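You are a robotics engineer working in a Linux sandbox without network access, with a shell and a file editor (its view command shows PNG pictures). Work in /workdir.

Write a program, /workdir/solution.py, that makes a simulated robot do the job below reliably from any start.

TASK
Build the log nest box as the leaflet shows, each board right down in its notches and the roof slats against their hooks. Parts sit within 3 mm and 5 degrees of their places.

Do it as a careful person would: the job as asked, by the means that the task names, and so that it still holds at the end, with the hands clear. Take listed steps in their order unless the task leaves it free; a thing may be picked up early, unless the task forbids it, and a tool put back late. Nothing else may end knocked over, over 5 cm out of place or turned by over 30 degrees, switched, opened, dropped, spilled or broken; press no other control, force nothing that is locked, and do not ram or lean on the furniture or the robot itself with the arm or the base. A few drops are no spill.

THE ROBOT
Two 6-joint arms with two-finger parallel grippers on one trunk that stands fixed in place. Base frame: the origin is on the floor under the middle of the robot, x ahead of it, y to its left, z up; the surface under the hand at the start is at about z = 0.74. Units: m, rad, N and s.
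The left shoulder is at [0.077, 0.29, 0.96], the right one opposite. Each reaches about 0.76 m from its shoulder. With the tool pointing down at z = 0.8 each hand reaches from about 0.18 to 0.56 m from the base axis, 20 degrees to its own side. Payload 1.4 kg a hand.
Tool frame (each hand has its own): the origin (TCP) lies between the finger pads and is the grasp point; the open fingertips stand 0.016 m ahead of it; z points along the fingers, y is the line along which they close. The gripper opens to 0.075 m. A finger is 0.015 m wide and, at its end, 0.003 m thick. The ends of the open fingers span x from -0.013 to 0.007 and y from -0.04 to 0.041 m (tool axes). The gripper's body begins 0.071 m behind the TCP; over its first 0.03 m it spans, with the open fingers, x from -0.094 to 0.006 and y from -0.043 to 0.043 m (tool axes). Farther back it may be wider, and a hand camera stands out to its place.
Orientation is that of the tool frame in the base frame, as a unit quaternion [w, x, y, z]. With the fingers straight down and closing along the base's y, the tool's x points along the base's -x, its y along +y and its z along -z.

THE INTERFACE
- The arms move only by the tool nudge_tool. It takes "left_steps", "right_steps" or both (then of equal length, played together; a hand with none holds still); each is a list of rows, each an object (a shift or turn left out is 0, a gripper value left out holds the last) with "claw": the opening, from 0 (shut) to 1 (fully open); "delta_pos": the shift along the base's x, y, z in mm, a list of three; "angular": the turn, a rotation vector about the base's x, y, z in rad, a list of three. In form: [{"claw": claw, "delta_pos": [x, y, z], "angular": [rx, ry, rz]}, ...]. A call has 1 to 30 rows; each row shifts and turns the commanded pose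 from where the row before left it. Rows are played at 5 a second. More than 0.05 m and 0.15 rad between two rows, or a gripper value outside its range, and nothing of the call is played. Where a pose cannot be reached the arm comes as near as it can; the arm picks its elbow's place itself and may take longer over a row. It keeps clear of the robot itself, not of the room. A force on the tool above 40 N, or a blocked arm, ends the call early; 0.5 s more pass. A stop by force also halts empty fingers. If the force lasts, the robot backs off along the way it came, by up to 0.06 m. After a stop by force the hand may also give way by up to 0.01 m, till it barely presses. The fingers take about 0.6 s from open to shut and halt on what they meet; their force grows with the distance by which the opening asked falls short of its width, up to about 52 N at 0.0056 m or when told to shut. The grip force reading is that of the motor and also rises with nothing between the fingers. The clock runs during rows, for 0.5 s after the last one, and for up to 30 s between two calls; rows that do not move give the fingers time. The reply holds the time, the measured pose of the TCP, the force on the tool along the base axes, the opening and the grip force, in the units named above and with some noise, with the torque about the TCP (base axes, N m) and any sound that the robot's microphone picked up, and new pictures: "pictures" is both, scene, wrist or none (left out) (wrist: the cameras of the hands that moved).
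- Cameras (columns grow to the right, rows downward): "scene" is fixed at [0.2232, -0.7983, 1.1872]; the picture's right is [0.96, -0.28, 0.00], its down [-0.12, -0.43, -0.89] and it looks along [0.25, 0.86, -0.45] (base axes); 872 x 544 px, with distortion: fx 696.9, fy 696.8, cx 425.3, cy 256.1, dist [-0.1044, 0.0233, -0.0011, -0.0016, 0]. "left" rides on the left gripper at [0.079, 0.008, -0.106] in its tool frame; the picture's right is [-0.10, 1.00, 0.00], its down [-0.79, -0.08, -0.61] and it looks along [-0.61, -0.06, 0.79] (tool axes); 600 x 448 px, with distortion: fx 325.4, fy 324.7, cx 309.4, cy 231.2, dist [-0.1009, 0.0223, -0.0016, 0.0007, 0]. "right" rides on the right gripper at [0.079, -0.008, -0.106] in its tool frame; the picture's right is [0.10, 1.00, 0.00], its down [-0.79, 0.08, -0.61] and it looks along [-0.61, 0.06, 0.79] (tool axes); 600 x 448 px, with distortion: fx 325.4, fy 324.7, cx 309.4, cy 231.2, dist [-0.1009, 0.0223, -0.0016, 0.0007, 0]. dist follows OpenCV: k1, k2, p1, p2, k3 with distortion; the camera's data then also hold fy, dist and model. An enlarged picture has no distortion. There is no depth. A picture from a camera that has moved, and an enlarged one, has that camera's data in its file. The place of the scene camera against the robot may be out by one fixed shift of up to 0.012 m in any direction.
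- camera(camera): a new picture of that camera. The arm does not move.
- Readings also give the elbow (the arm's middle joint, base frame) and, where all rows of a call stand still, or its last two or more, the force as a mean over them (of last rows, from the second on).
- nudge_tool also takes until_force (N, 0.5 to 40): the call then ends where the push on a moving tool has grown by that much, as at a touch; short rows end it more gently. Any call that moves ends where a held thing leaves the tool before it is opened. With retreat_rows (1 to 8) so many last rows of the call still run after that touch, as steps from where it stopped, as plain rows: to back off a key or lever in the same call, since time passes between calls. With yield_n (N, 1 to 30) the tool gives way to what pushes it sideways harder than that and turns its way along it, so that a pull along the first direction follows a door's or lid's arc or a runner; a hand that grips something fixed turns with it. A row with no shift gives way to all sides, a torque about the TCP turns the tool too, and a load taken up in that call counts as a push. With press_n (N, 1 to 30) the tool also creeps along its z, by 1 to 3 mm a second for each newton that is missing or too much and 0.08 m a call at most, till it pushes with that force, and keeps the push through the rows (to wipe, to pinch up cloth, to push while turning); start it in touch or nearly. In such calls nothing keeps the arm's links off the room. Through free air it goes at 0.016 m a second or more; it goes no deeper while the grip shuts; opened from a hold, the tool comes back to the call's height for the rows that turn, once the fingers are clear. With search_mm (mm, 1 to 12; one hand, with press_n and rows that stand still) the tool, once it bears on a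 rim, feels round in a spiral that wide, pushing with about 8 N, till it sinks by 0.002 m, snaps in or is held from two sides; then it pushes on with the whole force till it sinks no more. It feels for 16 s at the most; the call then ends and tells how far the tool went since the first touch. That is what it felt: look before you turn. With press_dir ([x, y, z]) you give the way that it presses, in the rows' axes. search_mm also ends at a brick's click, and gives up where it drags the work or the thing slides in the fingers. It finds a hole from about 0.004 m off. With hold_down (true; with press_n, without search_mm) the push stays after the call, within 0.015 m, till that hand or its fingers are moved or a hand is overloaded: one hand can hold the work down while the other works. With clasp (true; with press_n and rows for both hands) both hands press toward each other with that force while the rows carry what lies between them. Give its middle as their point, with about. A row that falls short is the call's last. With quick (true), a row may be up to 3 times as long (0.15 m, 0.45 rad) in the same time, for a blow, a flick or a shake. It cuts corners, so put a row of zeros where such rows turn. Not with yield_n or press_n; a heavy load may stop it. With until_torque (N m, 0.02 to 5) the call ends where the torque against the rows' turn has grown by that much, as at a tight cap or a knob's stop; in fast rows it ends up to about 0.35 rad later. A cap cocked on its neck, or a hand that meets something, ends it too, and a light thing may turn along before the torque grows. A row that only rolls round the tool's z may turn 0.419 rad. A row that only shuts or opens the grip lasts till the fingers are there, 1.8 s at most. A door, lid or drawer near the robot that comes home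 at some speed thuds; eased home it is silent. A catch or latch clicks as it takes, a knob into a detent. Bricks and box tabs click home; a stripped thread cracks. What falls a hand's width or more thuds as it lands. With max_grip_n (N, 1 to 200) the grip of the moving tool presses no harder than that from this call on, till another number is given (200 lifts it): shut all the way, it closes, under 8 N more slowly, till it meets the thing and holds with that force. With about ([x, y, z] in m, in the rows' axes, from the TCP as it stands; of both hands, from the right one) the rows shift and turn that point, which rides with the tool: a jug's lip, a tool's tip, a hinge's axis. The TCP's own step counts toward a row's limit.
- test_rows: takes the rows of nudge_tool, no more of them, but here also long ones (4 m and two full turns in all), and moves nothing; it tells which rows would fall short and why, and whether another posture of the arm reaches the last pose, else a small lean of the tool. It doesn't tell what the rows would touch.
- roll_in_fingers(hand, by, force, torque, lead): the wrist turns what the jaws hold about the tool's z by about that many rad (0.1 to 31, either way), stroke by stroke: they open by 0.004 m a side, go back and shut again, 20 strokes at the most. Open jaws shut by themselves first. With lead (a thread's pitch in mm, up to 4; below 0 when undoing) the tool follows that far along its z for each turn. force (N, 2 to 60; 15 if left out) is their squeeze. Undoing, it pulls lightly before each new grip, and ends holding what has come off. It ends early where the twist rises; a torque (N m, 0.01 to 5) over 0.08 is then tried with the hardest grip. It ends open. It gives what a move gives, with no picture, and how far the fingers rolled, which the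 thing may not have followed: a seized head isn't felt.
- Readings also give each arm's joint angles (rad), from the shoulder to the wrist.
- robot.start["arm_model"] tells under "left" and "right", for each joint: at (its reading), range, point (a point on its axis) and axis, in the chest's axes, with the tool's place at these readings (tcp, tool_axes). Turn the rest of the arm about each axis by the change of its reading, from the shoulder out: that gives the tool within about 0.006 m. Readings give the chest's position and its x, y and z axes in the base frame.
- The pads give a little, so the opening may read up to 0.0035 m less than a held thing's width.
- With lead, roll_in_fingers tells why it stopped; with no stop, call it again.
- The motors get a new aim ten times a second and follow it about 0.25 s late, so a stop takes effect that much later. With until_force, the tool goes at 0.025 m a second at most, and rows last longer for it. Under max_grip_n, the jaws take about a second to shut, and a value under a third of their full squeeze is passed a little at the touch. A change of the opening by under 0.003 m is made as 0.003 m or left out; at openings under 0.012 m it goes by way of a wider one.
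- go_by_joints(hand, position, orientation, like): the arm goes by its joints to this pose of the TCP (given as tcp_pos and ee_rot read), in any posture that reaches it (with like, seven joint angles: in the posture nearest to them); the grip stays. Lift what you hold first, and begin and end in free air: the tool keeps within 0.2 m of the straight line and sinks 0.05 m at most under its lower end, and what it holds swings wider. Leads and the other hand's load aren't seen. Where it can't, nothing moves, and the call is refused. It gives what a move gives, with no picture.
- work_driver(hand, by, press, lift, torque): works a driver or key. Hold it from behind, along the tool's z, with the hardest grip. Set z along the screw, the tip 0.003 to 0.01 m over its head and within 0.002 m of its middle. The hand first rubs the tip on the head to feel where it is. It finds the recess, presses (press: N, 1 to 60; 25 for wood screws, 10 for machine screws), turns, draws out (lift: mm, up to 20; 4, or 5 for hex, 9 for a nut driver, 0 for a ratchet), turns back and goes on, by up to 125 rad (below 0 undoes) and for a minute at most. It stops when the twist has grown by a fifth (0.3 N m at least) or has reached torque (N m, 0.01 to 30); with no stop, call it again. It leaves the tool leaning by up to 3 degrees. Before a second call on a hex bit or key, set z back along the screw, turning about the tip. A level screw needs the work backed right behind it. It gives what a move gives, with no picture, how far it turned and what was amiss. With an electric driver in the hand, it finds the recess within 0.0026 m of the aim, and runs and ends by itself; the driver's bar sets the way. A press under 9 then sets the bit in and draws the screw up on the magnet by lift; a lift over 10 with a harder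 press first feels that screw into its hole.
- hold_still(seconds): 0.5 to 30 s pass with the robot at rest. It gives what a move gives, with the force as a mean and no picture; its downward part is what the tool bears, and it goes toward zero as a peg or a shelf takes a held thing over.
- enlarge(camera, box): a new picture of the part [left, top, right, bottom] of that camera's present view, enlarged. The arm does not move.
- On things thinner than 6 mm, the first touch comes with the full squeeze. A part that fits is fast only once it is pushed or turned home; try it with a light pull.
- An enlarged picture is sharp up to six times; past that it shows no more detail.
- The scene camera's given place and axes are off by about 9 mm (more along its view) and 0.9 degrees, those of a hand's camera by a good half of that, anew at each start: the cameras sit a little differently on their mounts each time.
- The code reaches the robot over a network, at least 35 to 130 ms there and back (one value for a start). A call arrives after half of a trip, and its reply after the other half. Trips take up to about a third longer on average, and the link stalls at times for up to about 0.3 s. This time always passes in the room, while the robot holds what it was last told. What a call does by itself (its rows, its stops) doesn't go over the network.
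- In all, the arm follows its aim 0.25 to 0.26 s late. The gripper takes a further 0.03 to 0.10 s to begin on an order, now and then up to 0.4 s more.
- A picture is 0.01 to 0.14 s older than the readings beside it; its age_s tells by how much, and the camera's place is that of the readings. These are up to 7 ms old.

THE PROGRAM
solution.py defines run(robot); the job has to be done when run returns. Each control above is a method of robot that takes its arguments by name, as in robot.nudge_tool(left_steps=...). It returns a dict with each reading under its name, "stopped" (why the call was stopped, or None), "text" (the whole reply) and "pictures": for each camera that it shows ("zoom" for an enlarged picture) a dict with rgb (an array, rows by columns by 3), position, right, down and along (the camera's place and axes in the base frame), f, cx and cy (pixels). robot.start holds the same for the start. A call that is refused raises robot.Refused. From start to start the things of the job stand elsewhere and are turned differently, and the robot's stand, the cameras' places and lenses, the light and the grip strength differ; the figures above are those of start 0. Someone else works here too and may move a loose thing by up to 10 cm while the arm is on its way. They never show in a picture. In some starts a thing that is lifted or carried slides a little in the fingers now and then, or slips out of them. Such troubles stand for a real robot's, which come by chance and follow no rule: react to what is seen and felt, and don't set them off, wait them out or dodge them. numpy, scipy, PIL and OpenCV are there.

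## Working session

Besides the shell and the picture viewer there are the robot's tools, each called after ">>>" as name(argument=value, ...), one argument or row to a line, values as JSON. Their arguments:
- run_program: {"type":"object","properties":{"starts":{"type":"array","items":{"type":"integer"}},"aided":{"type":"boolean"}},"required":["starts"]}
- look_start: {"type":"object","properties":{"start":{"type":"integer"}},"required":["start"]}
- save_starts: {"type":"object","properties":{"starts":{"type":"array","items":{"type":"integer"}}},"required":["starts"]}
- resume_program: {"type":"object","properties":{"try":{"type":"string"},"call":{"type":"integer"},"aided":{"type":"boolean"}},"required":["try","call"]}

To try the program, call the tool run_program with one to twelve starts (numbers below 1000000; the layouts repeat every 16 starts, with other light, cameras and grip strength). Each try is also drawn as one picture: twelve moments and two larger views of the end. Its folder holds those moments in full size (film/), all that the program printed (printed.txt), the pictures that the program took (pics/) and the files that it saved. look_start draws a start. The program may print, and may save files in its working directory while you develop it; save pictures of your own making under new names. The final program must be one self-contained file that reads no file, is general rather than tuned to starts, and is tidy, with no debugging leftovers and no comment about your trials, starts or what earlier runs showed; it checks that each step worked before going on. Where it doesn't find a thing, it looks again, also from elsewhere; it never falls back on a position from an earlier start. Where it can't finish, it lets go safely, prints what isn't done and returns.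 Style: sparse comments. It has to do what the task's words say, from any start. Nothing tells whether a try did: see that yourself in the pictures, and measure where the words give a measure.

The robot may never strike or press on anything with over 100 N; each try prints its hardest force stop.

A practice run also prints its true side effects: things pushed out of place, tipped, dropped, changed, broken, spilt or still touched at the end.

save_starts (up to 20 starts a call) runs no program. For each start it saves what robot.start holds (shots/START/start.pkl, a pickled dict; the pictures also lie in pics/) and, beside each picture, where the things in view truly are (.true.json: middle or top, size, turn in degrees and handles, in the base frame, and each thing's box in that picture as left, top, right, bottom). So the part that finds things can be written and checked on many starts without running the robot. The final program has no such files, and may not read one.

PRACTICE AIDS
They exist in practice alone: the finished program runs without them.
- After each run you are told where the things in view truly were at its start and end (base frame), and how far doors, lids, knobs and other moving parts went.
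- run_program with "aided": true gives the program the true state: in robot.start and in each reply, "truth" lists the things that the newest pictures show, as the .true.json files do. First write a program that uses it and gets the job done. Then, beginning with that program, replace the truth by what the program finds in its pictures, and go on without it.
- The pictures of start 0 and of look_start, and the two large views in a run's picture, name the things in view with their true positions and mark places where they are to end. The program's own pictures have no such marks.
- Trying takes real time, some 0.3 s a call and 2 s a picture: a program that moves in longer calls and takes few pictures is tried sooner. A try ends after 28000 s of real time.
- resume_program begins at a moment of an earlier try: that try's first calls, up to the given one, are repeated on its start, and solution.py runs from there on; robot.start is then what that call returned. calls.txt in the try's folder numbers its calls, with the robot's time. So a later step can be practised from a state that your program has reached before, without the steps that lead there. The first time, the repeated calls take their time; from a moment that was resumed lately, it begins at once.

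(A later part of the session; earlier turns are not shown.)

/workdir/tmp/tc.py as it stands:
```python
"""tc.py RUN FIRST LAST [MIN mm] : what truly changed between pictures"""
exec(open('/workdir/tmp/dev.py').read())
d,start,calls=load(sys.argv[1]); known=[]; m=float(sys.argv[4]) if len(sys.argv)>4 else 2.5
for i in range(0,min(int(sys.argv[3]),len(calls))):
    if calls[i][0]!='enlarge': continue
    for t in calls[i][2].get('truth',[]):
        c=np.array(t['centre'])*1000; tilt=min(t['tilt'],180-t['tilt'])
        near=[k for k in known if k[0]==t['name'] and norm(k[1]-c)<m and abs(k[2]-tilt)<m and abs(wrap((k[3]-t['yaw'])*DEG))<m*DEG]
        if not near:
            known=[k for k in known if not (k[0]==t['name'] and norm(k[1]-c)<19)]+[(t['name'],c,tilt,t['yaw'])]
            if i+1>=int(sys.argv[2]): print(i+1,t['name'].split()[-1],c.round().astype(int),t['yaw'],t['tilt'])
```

```bash
cd /workdir && cat src/f_bench.py src/d_belief.py
```

```text
# ---------------------------------------------------------------- finding and following the parts

ON_MAT, ANYHOW = scatter((30, 30, 0.3), (0.25, 0.25, 15)), scatter((30, 30, 8), (6, 6, 15))

CELL, CORNER, SPAN = 0.005, np.array([0.1, -0.45]), (120, 180)
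CELLS = np.c_[CORNER + CELL * (np.indices(SPAN).reshape(2, -1).T + 0.5), np.full(np.prod(SPAN), MAT)]


def sliding(part):
    held = isinstance(part.parent, Arm)
    return scatter((28, 0.3, 0.3), 0.3, part.local) + (scatter((3, 0, 3), (0, 3, 0)) if held else scatter((1, 1, 0), (0, 0, 1)))


class Bench:
    """The parts that have been seen, kept up to date from the hands' cameras."""

    def __init__(self, robot):
        self.belief = Belief()
        self.arms = [Arm(robot, side, self.belief) for side in ("left", "right")]
        self.votes, self.site, self.last_lost = np.zeros(len(CELLS)), np.eye(4), None

    @property
    def parts(self):
        return [t for t in self.belief.sizes if isinstance(t, Body) and t.shape in KIT]

    def other(self, arm):
        return self.arms[arm is self.arms[0]]

    def surroundings(self, view):
        return self.parts + [self.other(view.camera.parent).hand]

    def attach(self, part, parent, local, covariance):
        """From now on the part rides on this parent, or on nothing."""
        self.belief.drop(part)
        part.parent, part.local = parent, local
        self.belief.add(part, covariance)
        self.belief.refresh()

    def family(self, body):
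        return [body] + [p for p in self.parts if p.parent is body]

    def buried(self, part):
        return bool(part.slot) and any(p.slot and min(p.slot.stage, 6) > part.slot.stage for p in self.parts)

    def fit(self, view, bodies, others):
        """Fits camera and bodies to the picture without yet believing it; returns their covariance."""
        means, covariance, _ = self.belief.prior([view.camera] + bodies)
        return solve(view, bodies, others, means, covariance)

    def align(self, view, bodies, others, move_camera):
        """A coarse search, for when the bodies may show many pixels from where they are expected."""
        edges = Edges(view, bodies, others)
        if not len(edges.owner):
            return
        lead = bodies[np.bincount(edges.owner, edges.weight).argmax()]
        covariance = self.belief.between(lead, view.camera)
        reach = np.sqrt(np.trace(covariance[:3, :3]) + 0.003 * np.trace(covariance[3:, 3:]))
        if reach * view.f / norm(lead.T[:3, 3] - view.eye) > 4:
            motion = likeliest_motion(edges, lead.T, covariance)
            riding = [p for p in self.parts if p.parent is view.camera.parent]
            for thing in [view.camera] + riding if move_camera else bodies:
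                thing.T = (inv(motion) if move_camera else motion) @ thing.T

    def see_fingers(self, view):
        """Finds where the camera really sits on its hand."""
        hand, arm = view.hand, view.camera.parent
        fingers, view.hand = self.belief.add(Body(hand, arm.T, arm), scatter(0.3, 0.1)), None
        self.align(view, [fingers], [], True)
        covariance = self.fit(view, [fingers], [])
        if Edges(view, [fingers]).agreement()[0] > 0.5:
            self.belief.absorb([view.camera, fingers], covariance)
        self.belief.drop(fingers)
        self.belief.refresh()
        view.hand = hand

    def follow(self, view):
        """Fits the known parts to a picture. Returns those it confirms and those it contradicts."""
        parts, others, doubted = self.parts, self.surroundings(view), []
        due = Edges(view, parts, others).tally()[0] if parts else []
        seen = [p for p, d in zip(parts, due) if d > 4]
        while seen:
            self.belief.refresh()
            fixed = [p for p in seen if not isinstance(p.parent, Arm)]
            for group in [fixed] + [[p] for p in seen if p not in fixed or p.parent and self.belief.spread(p) > 0.003]:
                if group:
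                    self.align(view, group, others, group is fixed)
            covariance = self.fit(view, seen, others)
            leads = [p.parent if self.buried(p) else p for p in seen]
            due, shown = np.array(Edges(view, seen, others).tally()) @ [[a is b for a in leads] for b in leads]
            if DEBUG: VERBOSE and DEBUG('  follow', *['%s %.0f/%.0f' % (p.shape.name[-5:], s, d) for p, d, s in zip(seen, due, shown)])
            poor = [s < 0.35 * d or s < 0.6 * d and purity(view, self.family(p), others) < 0.35 for p, d, s in zip(leads, due, shown)]
            if not any(poor):
                self.belief.absorb([view.camera] + seen, covariance)
                for part, gain in zip(seen, shown - 0.5 * due):
                    part.trust = min(part.trust + gain, 100)
                break
            doubted += [p for p, bad, d in zip(leads, poor, due) if bad and d > 15]
            seen = [p for p, bad in zip(seen, poor) if not bad]
        self.belief.refresh()
        return seen, [p for p in dict.fromkeys(doubted) if not any(q.parent is p and q.slot for q in seen)]

    def relocate(self, view, part, spreads, share, way=0.0):
        """Seeks a part all over some spreads. Takes the best place some way off where over this share of its edges shows."""
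        family, others, before, start = self.family(part), self.surroundings(view), self.belief.P, part.T
        things, trials = [view.camera] + family, []
        for spread in spreads:
            self.belief.P = before.copy()
            self.belief.blur(part, spread)
            self.align(view, family, others, False)
            covariance = self.fit(view, family, others)
            due, shown = np.sum(Edges(view, family, others).tally(), 1)
            if DEBUG: (not way or norm((part.T - start)[:3, 3]) > way and shown > share * due - 3) and DEBUG('  slid' if way else '  refind', part.shape.name, part.T, shown, due, share, (part.T - start)[:3, 3] / MM)
            if shown > share * due + 3 + 3 * (share < 0.6) and norm((part.T - start)[:3, 3]) >= way and purity(view, family, others) > 0.5:
                trials.append((shown - share * due, self.belief.P, [t.T for t in things], covariance))
            self.belief.refresh()
        self.belief.P = before
        if trials:
            _, self.belief.P, poses, covariance = max(trials, key=lambda t: t[0])
            for thing, T in zip(things, poses):
                thing.T = T
            self.belief.absorb(things, covariance)
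        return bool(trials)

    def refind(self, view, part):
        """Seeks a part that does not show where it was thought to be."""
        if isinstance(part.parent, Arm):
            spreads = [scatter((k, 0.5, k), (1, 1.5 * k, 1)) for k in (5, 12)]
        elif part.shape is FLOOR:
            spreads = [scatter((k, k, 0.1), (0.1, 0.1, 2 + k / 6)) for k in (8, 18, 35, 50)]
        else:
            spreads = [scatter(7, 6)]
        return self.relocate(view, part, spreads + [sliding(part)], 0.48 if isinstance(part.parent, Arm) else 0.6)

    def recheck(self, view, part):
        """A part that has slid along its length still shows its long edges, so its ends are tried elsewhere, too."""
        due, shown = np.sum(Edges(view, [part], self.surroundings(view)).tally(), 1)
        share = shown / (due + 1e-9)
        least = max(share + 0.08, 0.5) if isinstance(part.parent, Arm) else max(share + 0.03, 0.6)
        if part.shape is not FLOOR and (due > 60 or not part.parent):
            self.relocate(view, part, [sliding(part)], least, 0.005)

    def rate(self, view, body, others):
        """How far the picture speaks for a fitted body; nothing if it speaks against it."""
        edges = Edges(view, [body], others)
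        (whole, ends), pure = edges.agreement(), purity(view, [body], others)
        if DEBUG: VERBOSE and DEBUG('  rate', body.shape.name, body.T, whole, ends, pure, edges.weight.sum())
        return (whole * pure - 0.4) * edges.weight.sum() * (whole > 0.6 and ends > 0.42 and pure > 0.7), whole * pure

    def try_out(self, view, shape, T, rest):
        """Fits a guessed part, on the mat if that will do, else at any height. Keeps it if the picture bears it out."""
        flat, trials = level(*T[:2, 3], MAT, heading(T @ inv(rest))) @ rest, []
        rivals = [p for p in self.parts if overlap(Body(shape, T), p)]
        others = [p for p in self.parts if p not in rivals]
        if any(p.shape is shape or p.parent for p in rivals):
            return False
        for covariance, handicap in ((ON_MAT, 1.0), (ANYHOW, 0.85)):
            body = self.belief.add(Body(shape, flat), covariance)
            body.T = T
            self.fit(view, [body], others)
            fitted = self.fit(view, [body], others)
            rating, share = self.rate(view, body, others)
            rivals = [p for p in self.parts if p is not body and overlap(body, p)]
            if rating > sum(p.trust for p in rivals) and not any(p.parent for p in rivals):
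                trials.append((rating * handicap, covariance, body.T, view.camera.T, fitted, rivals))
            self.belief.drop(body)
            self.belief.refresh()
            if not 0.25 < share < 0.8:
                break
        if trials:
            rating, covariance, T, camera, fitted, rivals = max(trials, key=lambda t: t[0])
            body = self.belief.add(Body(shape, flat), covariance)
            body.T, body.trust, view.camera.T = T, rating, camera
            self.belief.absorb([view.camera, body], fitted)
            if DEBUG: DEBUG('found', shape.name, body.T, rating, len(rivals))
            for rival in rivals:
                self.forget(rival)
        return bool(trials)

    def forget(self, part):
        if DEBUG: DEBUG('lost', part.shape.name, part.T)
        self.last_lost = part.T[:3, 3]
        for body in self.family(part):
            self.belief.drop(body)

    def unexplained(self, view, segment):
        """The tones beside a straight edge, unless known parts or the hand account for it."""
        across = np.diff(segment, axis=0)[0, ::-1] * [1, -1]
        pixels = np.linspace(*segment, 7)[1:-1, None] + np.outer((-3, 3), across / norm(across))
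        hit = cast(view.eye, view.rays(pixels.reshape(-1, 2)), self.parts + view.riders)[1].reshape(5, 2) >= 0
        return np.median(view.lookup(pixels), 0)[hit.mean(0) < 0.5] if hit.any(1).mean() < 0.7 else np.zeros((0, 3))

    def guesses(self, view, shapes):
        """Likely poses of parts on the straight edges that no known part explains, best first."""
        found, slides = [], np.arange(-0.066, 0.067, 0.003)
        for segment in view.segments:
            spot = view.ground(view.rays(segment.mean(0)), MAT + 0.02)
            if not (0.1 < spot[0] < 0.75 and abs(spot[1]) < 0.65) or norm(spot - view.eye) > 0.6:
                continue
            tones = self.unexplained(view, segment)
            for shape, rest in [(s, rest) for s in shapes if s.like(tones).any() for rest in s.rests]:
                for T, along in resting_guesses(view, segment, shape, rest, MAT):
                    moves = np.outer(slides, along)[:, None]
                    cover = view.patches[shape][view.halved(apply(T, shape.skin[::3]) + moves)].mean(1)
                    if cover.max() > 0.55:
                        edges = Edges(view, [Body(shape, T)], spacing=9.0)
                        scores = edges.scores(edges.points() + moves) * cover * (edges.weight.sum() > 10)
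                        T = pose(moves[scores.argmax(), 0]) @ T
                        if view.frames(shape, T):
                            found.append((scores.max(), shape, T, rest, segment))
        return sorted(found, key=lambda g: -g[0])

    def discover(self, view, shapes):
        """Adds the parts of these shapes that the picture shows and that are not known yet."""
        camera, failed = view.camera.T, []
        for score, shape, T, rest, segment in self.guesses(view, shapes):
            if score < 0.12 or len(failed) > 12:
                break
            again = any(r is rest and norm(T[:3, 3] - p) < 0.012 for r, p in failed)
            if again or not len(self.unexplained(view, segment)):
                continue
            if not self.try_out(view, shape, T, rest):
                failed.append((rest, T[:3, 3]))
            elif norm(rotvec(view.camera.T @ inv(camera))) > DEG:
                return self.discover(view, shapes)

    def missing(self):
        return [s for s in KIT if sum(p.shape is s and p.trust > 15 for p in self.parts) < s.count]

    def prune(self):
        """Forgets what was barely seen, and the least trusted of a kind that there are too many of."""
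        for shape in KIT:
            ranked = sorted((p for p in self.parts if p.shape is shape), key=lambda p: (not p.parent, -p.trust))
            for rank, part in enumerate(ranked):
                if not part.parent and (rank >= shape.count or part.trust < 15):
                    self.forget(part)

    def chart(self, view):
        """Notes where the picture shows bare mat."""
        pixels, depth = view.project(CELLS)
        shown = np.flatnonzero(view.inside(pixels) & (depth > 0) & (np.linalg.norm(CELLS - view.eye, axis=1) < 0.45))
        shown = shown[cast(view.eye, CELLS[shown] - view.eye, self.surroundings(view) + view.riders)[1] < 0]
        if len(shown):
            patch = view.lookup(pixels[shown][:, None] + 3.0 * (np.indices((3, 3)).reshape(2, -1).T - 1)) @ SHADE
            bare = np.all(np.abs(patch.mean(1)) < [0.9, 0.035, 0.035], 1) & (np.ptp(patch[..., 0], axis=1) < 0.14)
            weight = np.minimum((0.3 / depth[shown]) ** 2, 3)
            self.votes[shown] = self.votes[shown] * 0.85 ** weight + np.where(bare, weight, -weight)

    def bare(self, part, poses):
        """The share of a part's outline that would be over bare mat at each of these poses."""
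        away = part.shape.distance(apply(inv(part.T), CELLS + 0.005 * Z)).reshape(SPAN) + (part.T[2, 2] < math.cos(DEG))
        free = (self.votes.reshape(SPAN) > 0) | (away < 0.002)
        free |= (cv2.morphologyEx(free.astype(np.uint8), cv2.MORPH_CLOSE, np.ones((3, 3))) > 0) & (away < 0.012)
        points = np.kron([[1], [1.06]], part.shape.skin) @ poses[:, :2, :3].transpose(0, 2, 1) + poses[:, None, :2, 3]
        return free[tuple(((points - CORNER) / CELL).astype(int).clip(0, np.subtract(SPAN, 1)).T)].mean(0)

    def inland(self, poses):
        """How far poses are inside the mat's outline."""
        mat = cv2.morphologyEx((self.votes > 0).reshape(SPAN).astype(np.uint8), cv2.MORPH_OPEN, np.ones((2, 2)))
        sides = ConvexHull(CELLS[mat.ravel() >= mat.max(), :2]).equations
        return -(poses[:, :2, 3] @ sides[:, :2].T + sides[:, 2]).max(1)

    def peril(self, poses):
        """A cost for holding a part where it would fall off the table or onto the house."""
        gaps = [np.linalg.norm(poses[:, :2, 3] - p.T[:2, 3], axis=1) for p in self.parts if p.shape is FLOOR]
        return 80 * np.maximum(0.07 - self.inland(poses), 0) + sum(25 * np.maximum(0.19 - gap, 0) for gap in gaps)

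    def watch(self, arm, part):
        """Takes an enlarged picture of one part from afar. Returns whether it shows where the part is."""
        arm.flex(0.1, 0.03)
        view = arm.view(part.T[:3, 3] - 0.01 * Z)
        seen, doubted = self.follow(view)
        if part in seen and isinstance(part.parent, Arm):
            self.recheck(view, part)
        return part in seen or part in doubted and self.refind(view, part)

    def look(self, arm, search=False, fingers=False, focus=None):
        """Takes a picture and brings all up to date. Returns the parts that it confirms."""
        view = arm.view()
        if fingers:
            self.see_fingers(view)
        seen, doubted = self.follow(view)
        for part in sorted(doubted, key=lambda p: bool(p.parent)):
            if part in seen or part not in self.parts:
                continue
            if (part.parent in seen or part.parent not in doubted) and self.refind(view, part):
                seen += self.family(part)
            elif part.parent or len(self.family(part)) > 1:
                part.doubts += 1
            else:
                self.forget(part)
                search = True
        for part in seen:
            part.doubts = 0
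            if part is focus:
                self.recheck(view, part)
        if search:
            self.discover(view, KIT if fingers else self.missing())
        self.chart(view)
        return seen


# ---------------------------------------------------------------- what is known, and how well

class Belief:
    """A Kalman filter over the arms' errors and the poses of cameras and parts. Parents come before their riders."""

    def __init__(self):
        self.sizes, self.P = {}, np.zeros((0, 0))

    def block(self, thing):
        start = sum(self.sizes[t] for t in itertools.takewhile(lambda t: t is not thing, self.sizes))
        return slice(start, start + self.sizes[thing])

    def add(self, thing, covariance):
        self.sizes[thing], self.P = len(covariance), block_diag(self.P, covariance)
        return thing

    def drop(self, thing):
        block = self.block(thing)
        self.P = np.delete(np.delete(self.P, block, 0), block, 1)
        del self.sizes[thing]

    def blur(self, thing, covariance, keep=1.0):
        block = self.block(thing)
        self.P[block] *= np.reshape(keep, (-1, 1))
        self.P[:, block] *= keep
        self.P[block, block] += covariance

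    def sway(self, shares, covariance):
        """Blurs several things by one common motion, of which each takes its share."""
        J = np.zeros((len(self.P), 6))
        for thing, share in shares.items():
            J[self.block(thing)] = share * np.eye(6)
        self.P += J @ covariance @ J.T

    def refresh(self):
        for thing in self.sizes:
            thing.refresh()

    def spread(self, thing):
        """How unsure a body's place on its parent is (m)."""
        return math.sqrt(np.diag(self.P)[self.block(thing)][:3].sum())

    def jacobian(self, thing):
        J = np.zeros((6, len(self.P)))
        J[:, self.block(thing)] = thing.levers()
        return J + carry(thing.T[:3, 3] - thing.parent.T[:3, 3]) @ self.jacobian(thing.parent) if thing.parent else J

    def between(self, thing, other):
        """The covariance of one thing's pose as seen from another."""
        J = self.jacobian(thing) - carry(thing.T[:3, 3] - other.T[:3, 3]) @ self.jacobian(other)
        return J @ self.P @ J.T

    def prior(self, things):
        """The things' joint prior, as poses, covariance and the gain that leads back to the state."""
        found = [t.T for t in things]
        self.refresh()
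        means, J = [t.T for t in things], np.vstack([self.jacobian(t) for t in things])
        for thing, T in zip(things, found):
            thing.T = T
        S = J @ self.P @ J.T
        return means, S, np.linalg.solve(S, J @ self.P).T

    def absorb(self, things, covariance):
        """Takes in the poses that the things have been fitted to, and their covariance."""
        means, S, gain = self.prior(things)
        step = gain @ np.concatenate([difference(t.T, T) for t, T in zip(things, means)])
        self.P -= gain @ (S - covariance) @ gain.T
        self.P = (self.P + self.P.T) / 2
        for thing in self.sizes:
            thing.correct(step[self.block(thing)])
        self.refresh()
```

```bash
cd /workdir && cat src/b_shapes.py; python tmp/n.py 039_start82 480
```

```text
# ---------------------------------------------------------------- shapes of the parts and the hand (mm)

SHADE = np.array([[1 / 3, 1, 0], [1 / 3, -1, 1], [1 / 3, 0, -1]])


class Shape:
    """A union of convex pieces, the edges that a camera can see on it, and the ways in which it can lie.

    Its shades are ranges of log brightness, red over green and green over blue, all against the mat's.
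    """

    def __init__(self, name, shades, pieces, edges=(), rests=(), count=1):
        self.name, self.count, self.shades = name, count, np.array(shades).T
        self.tone = np.r_[self.shades[1, 0] - 0.3, self.shades.mean(0)[1:]] @ np.linalg.inv(SHADE)
        self.edges = np.array(edges, float).reshape(-1, 2, 3) * MM
        hulls = [np.unique(np.round(ConvexHull(np.array(p, float) * MM).equations, 7), axis=0) for p in pieces]
        most = max(len(h) for h in hulls)
        self.planes = np.array([np.vstack([h] + [h[:1]] * (most - len(h))) for h in hulls])
        self.pieces = [np.array(p, float) * MM for p in pieces]
        self.corners = np.unique(np.vstack(self.pieces), axis=0)
        self.low, self.high = self.corners.min(0), self.corners.max(0)
        self.twins = np.array([np.eye(4), turn(Z * math.pi)])
        rolls = [turn(X * a * DEG) for a in rests]
        self.rests = [shift(z=-apply(R, self.corners)[:, 2].min()) @ R for R in rolls]

    def skin(self):
        """Points all over the shape, about 12 mm apart."""
        lines = [np.linspace(a, b, int(norm(b - a) / 0.004) + 2)
                 for piece in self.pieces for a, b in itertools.combinations(piece, 2)]
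        points = np.vstack([self.corners] + lines)
        first = np.unique(np.floor(points / 0.012), axis=0, return_index=True)[1]
        return points[np.union1d(first, np.arange(len(self.corners)))]

    def core(self):
        return np.vstack([p.mean(0) + k * (p - p.mean(0)) for p in self.pieces for k in (0.2, 0.45, 0.7)])

    def like(self, tone):
        shade = tone @ SHADE
        return np.all((shade > self.shades[0]) & (shade < self.shades[1]), -1)

    def distance(self, points):
        """A lower bound of each point's distance from the shape; negative inside."""
        return (self.planes[..., :3] @ points.T + self.planes[..., 3:]).max(1).min(0)


def extrude(profile, axis, a, b):
    return [np.insert(np.array(p, float), axis, w) for w in (a, b) for p in profile]


def outline(profile, axis, a, b):
    v, n = extrude(profile, axis, a, b), len(profile)
    return [(v[k + i], v[k + (i + 1) % n]) for k in (0, n) for i in range(n)] + [(v[i], v[n + i]) for i in range(n)]


def rect(u0, u1, v0, v1):
    return [(u0, v0), (u1, v0), (u1, v1), (u0, v1)]


def mirrored(half):
    return half + [(-u, v) for u, v in reversed(half)]


def notch(z, inward, depth=10):
    """The profile of one notch in an edge at height z, from the middle of the board outward."""
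    return [(44, z), (45.5, z + 1.5 * inward), (45.5, z + depth * inward),
            (58.5, z + depth * inward), (58.5, z + 1.5 * inward), (60, z)]


def log_pieces(z0, z1, web0, web1, y):
    spans = [(-45.5, 45.5, z0, z1), (58.5, 72, z0, z1), (-72, -58.5, z0, z1), (-72, 72, web0, web1)]
    return [extrude(rect(*s), 1, y - 6, y + 6) for s in spans]


def make_board():
    h = 19.8
    profile = mirrored(notch(-h, 1) + [(72, -h), (72, h)] + notch(h, -1)[::-1])
    pieces = log_pieces(-h, h, 10 - h, h - 10, 0)
    board = Shape("wall board", ((-0.8, 0.9), (0.125, 0.48), (0.06, 0.24)), pieces, outline(profile, 1, -6, 6), (0, 90), 10)
    board.twins = np.vstack([board.twins, board.twins @ turn(X * math.pi)])
    return board


def make_floor():
    plate, sill = rect(-81.7, 81.7, -81.7, 81.7), mirrored([(72, 15), (72, 35)] + notch(35, -1)[::-1])
    pieces, edges = [extrude(plate, 2, 0, 15)], outline(plate, 2, 0, 15)
    for y in (-52, 52):
        pieces += log_pieces(15, 35, 15, 25, y)
        edges += outline(sill, 1, y - 6, y + 6)
    return Shape("floor", ((-0.6, 0.7), (0.23, 0.41), (0.13, 0.27)), pieces, edges, (0,))


def make_gable():
    hook = [(72, 8), (74.2, 8), (80.5, 20.5), (76.6, 23.4), (72, 17)]
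    profile = mirrored(notch(0, 1) + [(72, 0)] + hook + [(6.5, 62.8), (6.5, 52.8)])
    halves = [[(6.5, 10), (72, 10), (72, 17), (6.5, 62.8)], hook, rect(58.5, 72, 0, 10)]
    flats = halves + [[(-u, v) for u, v in p] for p in halves] + [rect(-45.5, 45.5, 0, 10), rect(-6.5, 6.5, 10, 52.8)]
    pieces, shades = [extrude(p, 1, -6, 6) for p in flats], ((-0.3, 1.1), (0.03, 0.26), (-0.16, 0.09))
    return Shape("gable", shades, pieces, outline(profile, 1, -6, 6), (0, 90), 2)


def make_slat():
    plate, batten = rect(-76, 76, -19, 19), rect(-43.5, 43.5, -11, 11)
    pieces = [extrude(plate, 2, 0, 9.4), extrude(batten, 2, -4, 0)]
    return Shape("roof slat", ((-0.8, 0.6), (-0.33, -0.015), (0.035, 0.27)), pieces, outline(plate, 2, 0, 9.4), (0, 180), 4)


def make_ridge():
    cap, keel = [(-21, 24.6), (21, 24.6), (21, 33.2), (0, 40.6), (-21, 33.2)], mirrored(notch(0, 1, 8) + [(72, 0), (72, 24.6)])
    pieces = [extrude(cap, 0, -78, 78)] + log_pieces(0, 24.6, 8, 24.6, 0)
    edges = outline(cap, 0, -78, 78) + outline(keel, 1, -6, 6)
    return Shape("ridge", ((-1.0, 0.35), (0.2, 0.39), (0.01, 0.125)), pieces, edges, (0, 58.6, 160.6))


@functools.lru_cache(None)
def make_hand(gap):
    """The gripper in its tool frame, open by gap. A finger's sections are (z, back, inner face, outer face)."""
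    sections = [(16, -3.8, 0, 2.6), (9, -11.1, 0, 3.9), (-11, -28.6, 0.7, 7.4), (-48, -62.1, 3.2, 22.8), (-62, -72, 3.5, 25)]
    pieces, edges = [], []
    for side in (-1, 1):
        rings = [[(x, side * (gap / 2 + y), z) for x, y in rect(back, 6.7, inner, outer)]
                 for z, back, inner, outer in sections]
        pieces += [a + b for a, b in zip(rings, rings[1:])]
        edges += [(a[k], b[k]) for a, b in zip(rings, rings[1:4]) for k in range(3)] + [rings[0][1:3]]
    wide = max(gap / 2 + 25, 45)
    pieces += [extrude(rect(-94, 6.7, -wide, wide), 2, -100, -62), extrude(rect(-85, 0, -40, 40), 2, -210, -100),
               extrude(rect(52, 108, -30, 30), 2, -145, -92)]
    return Shape("hand", ((-0.9, -0.1), (0.08, 0.16), (-0.12, -0.04)), pieces, edges)


def make_solid(name, *boxes):
    return Shape(name, make_hand(75).shades.T, [extrude(rect(*box[:4]), 2, *box[4:]) for box in boxes])


LIMB = make_solid("limb", (-38, 38, -38, 38, -38, 38))
TRUNK = make_solid("trunk", (-200, 160, -480, 480, 600, 868), (0, 118, 240, 360, 868, 1000), (0, 118, -360, -240, 868, 1000))
BOARD, FLOOR, GABLE, SLAT, RIDGE = KIT = make_board(), make_floor(), make_gable(), make_slat(), make_ridge()


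class Body:
    """A shape at a pose, perhaps riding on a parent."""

    def __init__(self, shape, T, parent=None):
        self.shape, self.T, self.parent = shape, T, parent
        self.trust, self.doubts, self.taps, self.slot = 0.0, 0, 0, None
        self.local = inv(parent.T) @ T if parent else T

    def levers(self):
        return spun(self.parent.T) if self.parent else np.eye(6)

    def correct(self, d):
        self.local = nudged(self.local, d)

    def refresh(self):
        self.T = self.parent.T @ self.local if self.parent else self.local


def clearance(shape, poses, bodies):
    """For each pose of a shape, how far it stays from the bodies (0.03 m at most)."""
    poses = np.asarray(poses)
    room = np.full(len(poses), 0.03)
    reach = np.linalg.norm(shape.corners, axis=1).max() + 0.03
    for body in bodies:
        box, local = body.shape, inv(body.T) @ poses
        close = np.flatnonzero(np.maximum(box.low - local[:, :3, 3], local[:, :3, 3] - box.high).max(1) < reach)
        points = shape.skin @ local[close, :3, :3].transpose(0, 2, 1) + local[close, None, :3, 3]
        near = np.nonzero(np.all((points > box.low - 0.03) & (points < box.high + 0.03), 2))
        np.minimum.at(room, close[near[0]], box.distance(points[near]))
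    return room


def overlap(a, b):
    """Whether two bodies take up the same room."""
    if norm(a.T[:3, 3] - b.T[:3, 3]) > 0.2:
        return False
    inside = [np.mean(q.shape.distance(apply(inv(q.T) @ p.T, p.shape.core)) < 0) for p, q in ((a, b), (b, a))]
    return max(inside) > 0.08
480 watch True [0 0 -0 -0 0 -0]
480 entry True [-0.2 -3.2 32]
481 line 28 [-0 0 -28.4] [-0.3 -0 -0.3]
482 line 19 [-0.7 -1.3 -18.8] [-0 0.1 0]
483 line 17 [1.2 1.1 -15.5] [-0.1 -0.2 -0]
484 line 14 [1.2 0.6 -15.2] [-0 -0.2 -0]
485 line 12 [0.2 -0.4 -13.2] [-0 -0 -0]
488 watch True [0 0.1 0.9 -0 -0 -0.1]
488 down [1.2 0.3 0.9] [-0.1 -0.3 -0.5] play [-0.1 0.6]
492 watch True [-0 0 0.2 0.2 0.1 -0]
492 placed [0.6 0.7 0.6] [0.1 -0.2 -0.4] 0 (424.4 -61.7 749.6 | 96.9 t0)
492 choose slat 7 1.8
494 take right slat (284.8 -211.7 754.2 | -1.6 t0.1) tool (301.3 -212.2 768.7 | 178.4 t0.1) moved [0 -0 -0]
497 gap 37 [0.8 0.3 0.2] [0 -0.1 0.1]
499 STOPPED stopped in row 7 (right hand): the held thing left the tool; the commanded pose is now the measured one clock: 696.1 left_tcp_pos: [0.3, 0.2, 1] left_ee_rot: 
499 lost slat (376.7 -135.4 936.2 | 4 t21.6)
499 TROUBLE a slat slipped out of the right hand
499 inspect [376.6 -135.3 750] right (382.7 -183.1 879.8 | 101.5 t25.3)
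502 inspect [420 -140 750] right (424.4 -177.7 870.6 | 97.3 t21.2)
504 inspect [270 -140 750] right (281.7 -180.8 871.7 | 94 t23.6)
506 found slat (378.7 -203.5 750.8 | 178.5 t0.3) 6.9 0
506 inspect [420 0 750] left (442 62.5 873.4 | -82.1 t30.6)
509 inspect [420 -280 750] right (446.1 -307.7 867.9 | 142.2 t21)
512 choose slat 7 1.4
514 take right slat (378.8 -203.5 750.1 | 178.5 t0.4) tool (359.7 -203.1 765.3 | 178.4 t20.1) moved [0 0 -0.2]
518 gap 37 [1.6 -0.7 2.2] [0 0.1 -0]
521 outlook (359.2 195.6 1115.1 | 58.6 t52.7)
523 watch True [-0.1 -0 0.3 0.2 -0.1 0]
523 hover True [-1.4 -2 43.1]
526 watch True [0 -0 -0 0 0 0]
526 entry True [1.9 -1.7 34.9]
527 line 28 [0.2 -1.6 -27.7] [-0.2 0.2 -0.4]
528 line 26 [1.4 0.3 -24.9] [-0.3 -0.1 -0]
529 line 24 [0.6 0.6 -24.5] [0 -0 0.2]
530 line 22 [-0.2 0.4 -21.9] [0.1 -0.1 -0]
531 line 19 [-0.2 -0.8 -19.1] [0.1 0 -0]
532 line 17 [0.2 -0.1 -17.5] [0.1 0 -0]
533 line 14 [0.7 0.3 -14.3] [-0 0.1 -0]
534 line 12 [-0 0.1 -13.2] [-0.2 -0.1 0.5]
537 watch True [-0 -0 0.3 0 0.1 -0]
537 down [1.8 1.2 0.5] [0.2 -0.2 0.1] play [0.1 1]
541 watch True [-0 0 0.1 0 0.1 -0]
541 down [1.6 -0 0.4] [-0.2 -0.2 -0] play [0.2 1.3]
545 watch True [-0 0.3 0.5 0.1 0.1 0]
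545 placed [-0.2 0.9 0.4] [-0.1 -0 -0.3] 0 (424.2 -61.5 749.6 | 96.9 t0)
545 choose slat 7 2.0
547 take right slat (436.7 -338.2 754.1 | 172.3 t0.1) tool (413.3 -335.1 768.5 | 172.4 t38) moved [-0 -0 -0]
551 gap 37 [0.2 0.5 -0.7] [-0.2 0 -0.1]
554 refind slat (431.9 -116.7 893.3 | 6.4 t35.3) 4 27.6 0.6 [0 0 0]
554 refind slat (427.4 -116.6 893.2 | 6.9 t35.4) 6.2 23.3 0.6 [-4.5 0 -0]
555 watch True [-0.9 -0 0.7 0 0.3 0]
555 hover True [1.1 0 47.8]
558 watch True [-0 -0 0 0 0 0]
558 entry True [-2 5 28.1]
559 line 28 [0.9 -1.8 -28.7] [0 -0 -0.6]
560 line 26 [0.2 0.6 -25.6] [0 -0.1 -0.1]
561 line 24 [0.8 0.1 -23.8] [0 -0.1 0.1]
562 line 22 [-0.1 -0.1 -20] [0.1 -0.1 0]
563 line 19 [-0 -0.2 -19.8] [0.1 -0.1 0]
564 line 14 [0 1.3 -15.1] [0.1 0 -0]
565 line 12 [-0.9 0.5 -10.8] [-0.1 -0 0]
568 watch True [0.2 0.2 0.1 0 -0 0]
568 down [1.2 -0.3 1.5] [0.8 -0.5 -0.4] play [-0.2 0.1]
571 refind slat (432 -118.1 895.3 | 6.6 t37.5) 10.9 36.1 0.6 [0.2 -1.5 2]
571 refind slat (435.9 -116.3 893.3 | 6.5 t35.3) 12.2 25.5 0.6 [4 0.3 0]
572 watch True [0.6 0.1 -0.4 0.1 -0 0.1]
572 placed [-1.5 -0.1 1.1] [-0.3 -0 -0] 0 (424.2 -61 749.6 | 97 t0)
572 inspect [432 -116.6 893.2] right (436.1 -158.3 995.2 | 95.4 t23.6)
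575 choose ridge 8 0.0
577 take right ridge (265.2 -57.5 750.6 | -97.6 t0.4) tool (262.8 -73.7 792.7 | -97.5 t10) moved [0 0 0]
580 gap 41.3 [-0.1 -0.2 0.1] [0.1 -0 0]
583 outlook (372.2 185.1 1106.2 | 57.5 t52.4)
585 watch True [-0.2 -0 -0.4 0.3 0.1 -0]
585 hover True [-2.6 3.9 43.9]
588 watch True [0 0 -0.3 0 -0 -0]
588 entry True [0.7 -3.5 28]
589 line 28 [-1.3 1 -27.8] [0 -0.2 0.2]
590 line 26 [1.1 0.4 -24] [0 -0.4 0]
591 line 24 [1.4 -0.2 -24.2] [0.1 -0.5 -0]
592 line 22 [0.9 -0.4 -24.2] [0 -0.5 0]
593 line 19 [-1 -1.1 -20.8] [-0.1 -0 0]
594 line 17 [0 -1.2 -15.6] [0 -0.4 -0]
595 line 14 [0.2 -0.4 -13.3] [-0 -0.2 0]
596 wriggle 0 [-0.1 0.6 10.3 0.5 -0.6 0]
597 wriggle 2 [-0 2.2 10.5 1 -0.8 1.6]
598 wriggle -2 [-0.2 0.4 10.1 0.8 -0.8 -1]
599 wriggle 3 [0.1 -1 6.5 0.4 -0.7 2.1]
600 wriggle -3 [-0.1 -0.4 2.8 0.5 -0.1 -1.7]
603 watch True [0.4 -0.4 0 -0 0.2 -0.1]
603 down [0.2 -0.4 1] [0.3 0 0.2] play [-1.4 -0.1]
603 square [-1.8 0.2 -0]
604 square [-1.8 0.2 -0]
609 watch True [-0 -0 -0 -0.1 -0 -0.1]
609 placed [-1.1 -0.1 1] [-0.2 0 -0.6] 0 (423.7 -61.7 749.6 | 96.4 t0)
609 inspect [427 -91.4 899.5] right (426.4 -125.6 1009.9 | 129.2 t17.5)
612 inspect [420.3 -31.8 899.5] right (426.7 -65 1008.5 | 101.2 t19.2)
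614 end [0.5 -1.4 0.7] [-0.1 -1.5 0.6] [-1.7 0.3 0.9] [1.6 0.4 0.6] [-2.5 0 0.8] [0.4 0.5 0.7] [-1.1 -0.3 1]
617 take left slat (419 -5.2 893.4 | 6.2 t34.1) tool (507.1 13.8 907.3 | -168.2 t35.4) moved [-0.1 -0 0]
622 tap 1.2 2.2 [0 -4.6 -4.1]
624 tap 0.9 1.8 [-0 -2.4 -3]
626 tap 0.4 1.8 [-0.1 0.6 -0.2]
630 take right slat (431.4 -117.8 893.1 | 6 t35.4) tool (521.6 -118 906.6 | -179.8 t36.6) moved [-0.1 -0.1 -0.1]
634 tap 0.7 1.7 [0.5 4.6 -5.4]
638 take left slat (423.1 -36 914.9 | 6.3 t34.7) tool (511.2 -16.7 928.6 | -168 t36) moved [-0 -0 0]
643 tap 1.6 1.8 [0.6 -2.8 -3.2]
645 tap 1.3 1.4 [0.2 -0.5 -0.8]
647 tap 0.6 1.2 [0.1 -1.3 -1.4]
648 inspect [427.1 -90.9 899.5] left (429.6 -38.1 1016.7 | -101 t25.7)
650 inspect [420.3 -31.3 899.5] left (412.9 1.5 1016.7 | -125.9 t16.8)
652 end [0 -1.2 0.7] [-0.8 -1.3 0.5] [-0.4 0.8 0.5] [0.5 -0.3 0.9] [-0.4 0.5 0.4] [-0.1 0.1 1.1] [-0.8 0.3 1.1]
```

```bash
cd /workdir && python tmp/tc.py 039_start82 540 660 0.9; cat tmp/fin.py; python tmp/fin.py 039; ls runs/039_start82 keep/039_start82 | head -40; cat tmp/pic.py; cat tmp/dev.py
```

```text
540 board [ 415 -119  825] 6.0 0
540 gable [358 -72 896] 96.0 1
540 slat [413 -90 924] 96.0 146
540 slat [404  -9 895] -84.0 35
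540 slat [ 417 -125  895] -84.0 35
544 gable [358 -72 896] 96.0 0
544 slat [411 -96 920] 96.0 145
544 slat [ 416 -125  895] -84.0 35
567 gable [358 -73 896] 96.0 0
568 slat [411 -97 920] 96.0 145
571 slat [412 -97 920] 96.0 145
602 board [ 415 -120  785] 6.0 0
602 board [ 415 -120  865] -175.0 0
602 board [358 -73 805] -84.0 0
602 board [461 -63 805] -84.0 0
602 board [405 -16 865] 5.0 0
602 board [462 -63 845] -84.0 0
602 gable [462 -63 896] -85.0 0
602 gable [358 -73 896] 95.0 0
602 slat [412 -97 920] 95.0 145
602 slat [405 -10 895] -85.0 35
602 slat [ 416 -126  895] -85.0 35
608 board [ 416 -120  785] 6.0 0
608 board [ 415 -120  864] -175.0 0
608 board [405 -16 864] 5.0 0
622 slat [404 -10 895] -85.0 35
624 board [ 415 -120  785] 6.0 0
634 slat [ 415 -126  895] -85.0 35
650 slat [412 -98 920] 95.0 145
"""fin.py NNN... : final true errors against the floor (mm), in slot axes, for the top boards, gables and slats; belief for the ridge"""
exec(open('/workdir/tmp/dev.py').read())
import re
def final(truth):
    fl=next(t for t in truth if 'floor' in t['name'])
    F=level(*fl['centre'][:2],0.75,fl['yaw']*DEG)
    cs=[(s,apply(s.local,(s.shape.low+s.shape.high)/2)) for s in SLOTS]
    for it in range(2):
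        E={}
        for t in truth:
            c=apply(inv(F),t['centre']); o=[(norm(c-p),k,c-p,p) for k,(s,p) in enumerate(cs) if s.shape.name in t['name']]
            if o: _,k,e,p=min(o,key=lambda a:a[0]); E[k]=(e,p,t)
        low=[(e,p) for k,(e,p,t) in E.items() if k<4 and norm(e)<.004]
        if it==0 and low: F=F@turn(Z*np.clip(np.mean([np.cross(p,e)[2]/norm(p[:2])**2 for e,p in low]),-.5*DEG,.5*DEG))@shift(*np.clip(np.mean([e for e,p in low],0)[:2]*.5,-.0005,.0005))
    return {k:e@SLOTS[k].local[:3,:3]/MM for k,(e,p,t) in E.items()}
if __name__=='__main__':
    for a in sys.argv[1:]:
        for d in sorted(glob.glob(f'/workdir/runs/{a}*')):
            run=d.split('/')[-1]; calls=load(run)[2]; T=[c[2]['truth'] for c in calls if c[0]=='enlarge' and 'truth' in c[2]]
            if not T: continue
            E=final(max(T[-2:][::-1],key=len)); end=[l for l in open(d+'/notes.txt') if ' end ' in l]
            B=[np.array(v.split(),float) for v in re.findall(r'\[([^\]]*)\]',end[-1])] if end else []
            f=lambda v:'(%.1f %.1f %.1f)'%tuple(v)
            print(run[4:],len(E),'boards %.1f'%max(norm(e) for k,e in E.items() if k<10),'max %.1f'%max(map(norm,E.values())),*[f(E[k]) for k in sorted(E) if k>=10],'| bel',*['%.1f'%b[0] for b in B[2:-1]],*map(f,B[-1:]))
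start82 15 boards 1.3 max 4.5 (0.3 1.0 -0.4) (-0.2 0.5 -0.4) (-0.1 -0.3 0.1) (-0.6 -0.3 0.1) (-0.3 -0.9 4.4) | bel -0.5 0.6 -0.5 -0.1 (-0.9 0.3 1.2)
start89 15 boards 1.2 max 1.2 (-0.4 0.4 -0.4) (-0.8 0.8 -0.4) (-0.4 -0.2 0.0) (-0.4 -0.4 0.2) (0.0 -0.1 0.2) | bel -0.4 -0.1 -0.2 -0.3 (0.0 0.2 1.3)
start90 15 boards 1.3 max 1.3 (0.0 -0.0 -0.4) (0.0 -1.0 -0.4) (1.0 -0.1 -0.1) (0.0 -0.1 -0.1) (0.0 -0.1 0.2) | bel 1.3 0.1 -0.1 -0.8 (-0.3 0.0 1.5)
start91 15 boards 1.5 max 1.5 (0.2 -0.1 -0.4) (-1.3 -0.1 -0.4) (-0.1 -0.2 -0.0) (-0.6 -0.4 0.1) (-0.1 -0.3 0.3) | bel -0.6 0.4 -0.6 0.7 (-0.3 -0.5 1.2)
start92 15 boards 1.7 max 1.7 (0.4 0.8 -0.4) (1.1 0.8 -0.4) (0.4 -0.9 0.5) (0.8 0.6 -0.6) (-0.5 1.0 -0.6) | bel 1.0 0.3 0.0 -0.3 (-0.8 0.1 1.3)
start93 15 boards 1.3 max 1.3 (-1.0 -0.1 -0.4) (1.0 0.1 -0.4) (0.8 -0.3 0.1) (0.8 -0.3 0.1) (0.8 0.0 0.1) | bel 0.2 0.4 0.6 -0.9 (-0.3 -0.6 1.5)
start94 15 boards 1.8 max 1.8 (0.5 -0.1 -0.4) (-0.5 -1.1 -0.4) (-1.6 -0.1 -0.1) (-0.4 -0.1 -0.1) (-1.4 -0.1 0.2) | bel -0.5 -0.7 -0.4 -0.4 (0.4 0.3 1.4)
start95 15 boards 1.3 max 2.0 (0.8 -0.4 -0.4) (-0.3 -0.8 -0.4) (-0.2 -0.7 0.3) (-2.0 0.2 -0.3) (-1.7 -0.3 0.3) | bel -0.7 -0.2 -0.6 -0.1 (0.7 0.4 1.5)
start96 15 boards 1.7 max 1.7 (0.7 0.9 -0.4) (1.2 0.9 -0.4) (0.4 0.7 -0.7) (-1.0 -0.9 0.7) (0.2 0.8 -0.4) | bel 0.3 0.8 -1.2 0.1 (0.3 -0.3 1.4)
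start97 15 boards 1.1 max 1.4 (0.6 0.0 -0.4) (0.1 -0.1 -0.4) (-1.1 0.0 -0.1) (-0.1 -0.2 0.0) (-1.4 0.1 0.1) | bel -0.2 -0.1 0.7 -1.1 (-0.3 0.8 1.6)
start98 15 boards 1.1 max 2.2 (-1.1 0.1 -0.4) (0.2 -0.5 -0.4) (1.8 0.1 -0.2) (-0.0 -0.5 0.2) (2.2 -0.3 0.3) | bel -1.3 0.7 -0.9 1.5 (0.0 -0.5 1.2)
start99 15 boards 1.0 max 1.1 (-0.4 0.6 -0.4) (0.7 0.3 -0.4) (-1.0 -0.5 0.2) (-0.9 -0.0 -0.1) (1.0 0.4 -0.2) | bel -0.5 -0.6 1.0 0.9 (0.3 -0.2 1.3)
keep/039_start82:
001_zoom.png
002_zoom.png
006_zoom.png
009_zoom.png
012_zoom.png
014_zoom.png
018_zoom.png
021_zoom.png
023_zoom.png
026_zoom.png
030_zoom.png
032_zoom.png
037_zoom.png
042_zoom.png
044_zoom.png
047_zoom.png
049_zoom.png
053_zoom.png
057_zoom.png
060_zoom.png
064_zoom.png
068_zoom.png
070_zoom.png
073_zoom.png
076_zoom.png
080_zoom.png
084_zoom.png
086_zoom.png
093_zoom.png
099_zoom.png
101_zoom.png
109_zoom.png
111_zoom.png
114_zoom.png
115_zoom.png
125_zoom.png
126_zoom.png
130_zoom.png
131_zoom.png
"""pic.py RUN NCOL SCALE CALLS... : the raw pictures taken just before these call numbers"""
exec(open('/workdir/tmp/dev.py').read())
d,start,calls=load(sys.argv[1]); ims=[]
for i in map(int,sys.argv[4:]):
    j=i-1
    while calls[j][0]!='enlarge': j-=1
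    im=cv2.resize((255*(picture(d,calls,j)['rgb'][...,::-1]/255.)**.75).astype(np.uint8),None,fx=float(sys.argv[3]),fy=float(sys.argv[3]),interpolation=cv2.INTER_CUBIC)
    cv2.putText(im,str(j+1),(5,20),0,.7,(0,0,255),2); ims.append(im)
mont(ims,int(sys.argv[2]))
import glob,pickle,json,time,sys
DEBUG=None;VERBOSE=False
for f in sorted(glob.glob('/workdir/src/[a-y]_*.py')): exec(compile(open(f).read(),f,'exec'))
np.set_printoptions(precision=2,suppress=True,linewidth=170)
def draw(view,bodies,sc=2,wire=False,gamma=.7):
    im=cv2.resize((255*(view.rgb[...,::-1]/255.)**gamma).astype(np.uint8),None,fx=sc,fy=sc,interpolation=cv2.INTER_CUBIC)
    if not bodies: return im
    e=Edges(view,list(bodies))
    if len(e.owner):
        px=view.project(e.points())[0]
        e.match(3); m,b=e.residuals(1.0)
        for p,bb in zip(px,b):
            cv2.circle(im,tuple(np.round(((p+.5)*sc-.5)*16).astype(int)),int(1.1*16),(0,255,0) if bb>.3 else (255,0,255),-1,cv2.LINE_AA,4)
    for b in bodies if wire else []:
        px,d=view.project(apply(b.T,b.shape.edges))
        for (a,c),dd in zip(px,d):
            if dd.min()>.01: cv2.line(im,tuple(np.round(((a+.5)*sc-.5)*16).astype(int)),tuple(np.round(((c+.5)*sc-.5)*16).astype(int)),(255,255,0),1,cv2.LINE_AA,4)
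    return im
def mont(ims,nc,out='/workdir/tmp/a.png',maxw=1800):
    h=max(i.shape[0] for i in ims); w=max(i.shape[1] for i in ims); nr=(len(ims)+nc-1)//nc
    M=np.zeros((nr*h,nc*w,3),np.uint8)
    for k,i in enumerate(ims): M[k//nc*h:k//nc*h+i.shape[0],k%nc*w:k%nc*w+i.shape[1]]=i
    if M.shape[1]>maxw: M=cv2.resize(M,None,fx=maxw/M.shape[1],fy=maxw/M.shape[1],interpolation=cv2.INTER_AREA)
    cv2.imwrite(out,M)
def tcp(r,h):
    e=r[h+'_ee_rot']; return pose(r[h+'_tcp_pos'],Rotation.from_quat([*e[1:],e[0]]).as_matrix())
def fmt(T): return '(%.1f %.1f %.1f | %.1f tilt %.1f)'%(*(T[:3,3]*1000),heading(T)/DEG,math.acos(min(1,abs(T[2,2])))/DEG)
def show(*a): print(*[fmt(x) if isinstance(x,np.ndarray) and x.shape==(4,4) else '%.2f'%x if isinstance(x,float) else x for x in a])
def load(run):
    d=f'/workdir/runs/{run}'; start,calls=pickle.load(open(d+'/log.pkl','rb'))
    return d,start,calls
def picture(d,calls,i):
    p=dict(calls[i][2]['pictures']['zoom']); p['rgb']=cv2.imread(sorted(glob.glob(d+'/pics/*_zoom.png') or glob.glob(d.replace('runs','keep')+'/*_zoom.png'),key=lambda f:int(f.split('/')[-1].split('_')[0]))[sum(c[0]=='enlarge' for c in calls[:i])])[...,::-1].copy(); return p
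class Fake:
    Refused=ValueError
    def __init__(s,start): s.start=start
    def enlarge(s,**k): return {'pictures':{'zoom':s.pic}}
class Replay:
    """plays back a run's replies, whatever is asked"""
    Refused=ValueError
    def __init__(s,run): s.d,s.start,s.calls=load(run); s.i=0
    def __getattr__(s,name):
        def call(**k):
            if s.i>=len(s.calls): raise EOFError
            c=s.calls[s.i]; assert c[0]==name,(s.i,c[0],name)
            r=dict(c[2])
            if name=='enlarge': r['pictures']={'zoom':picture(s.d,s.calls,s.i)}
            s.i+=1; return r
        return call
```

```bash
cd /workdir && python tmp/pic.py 039_start82 3 1 502 504 506 509 514 652
```

```text
(no output)
```

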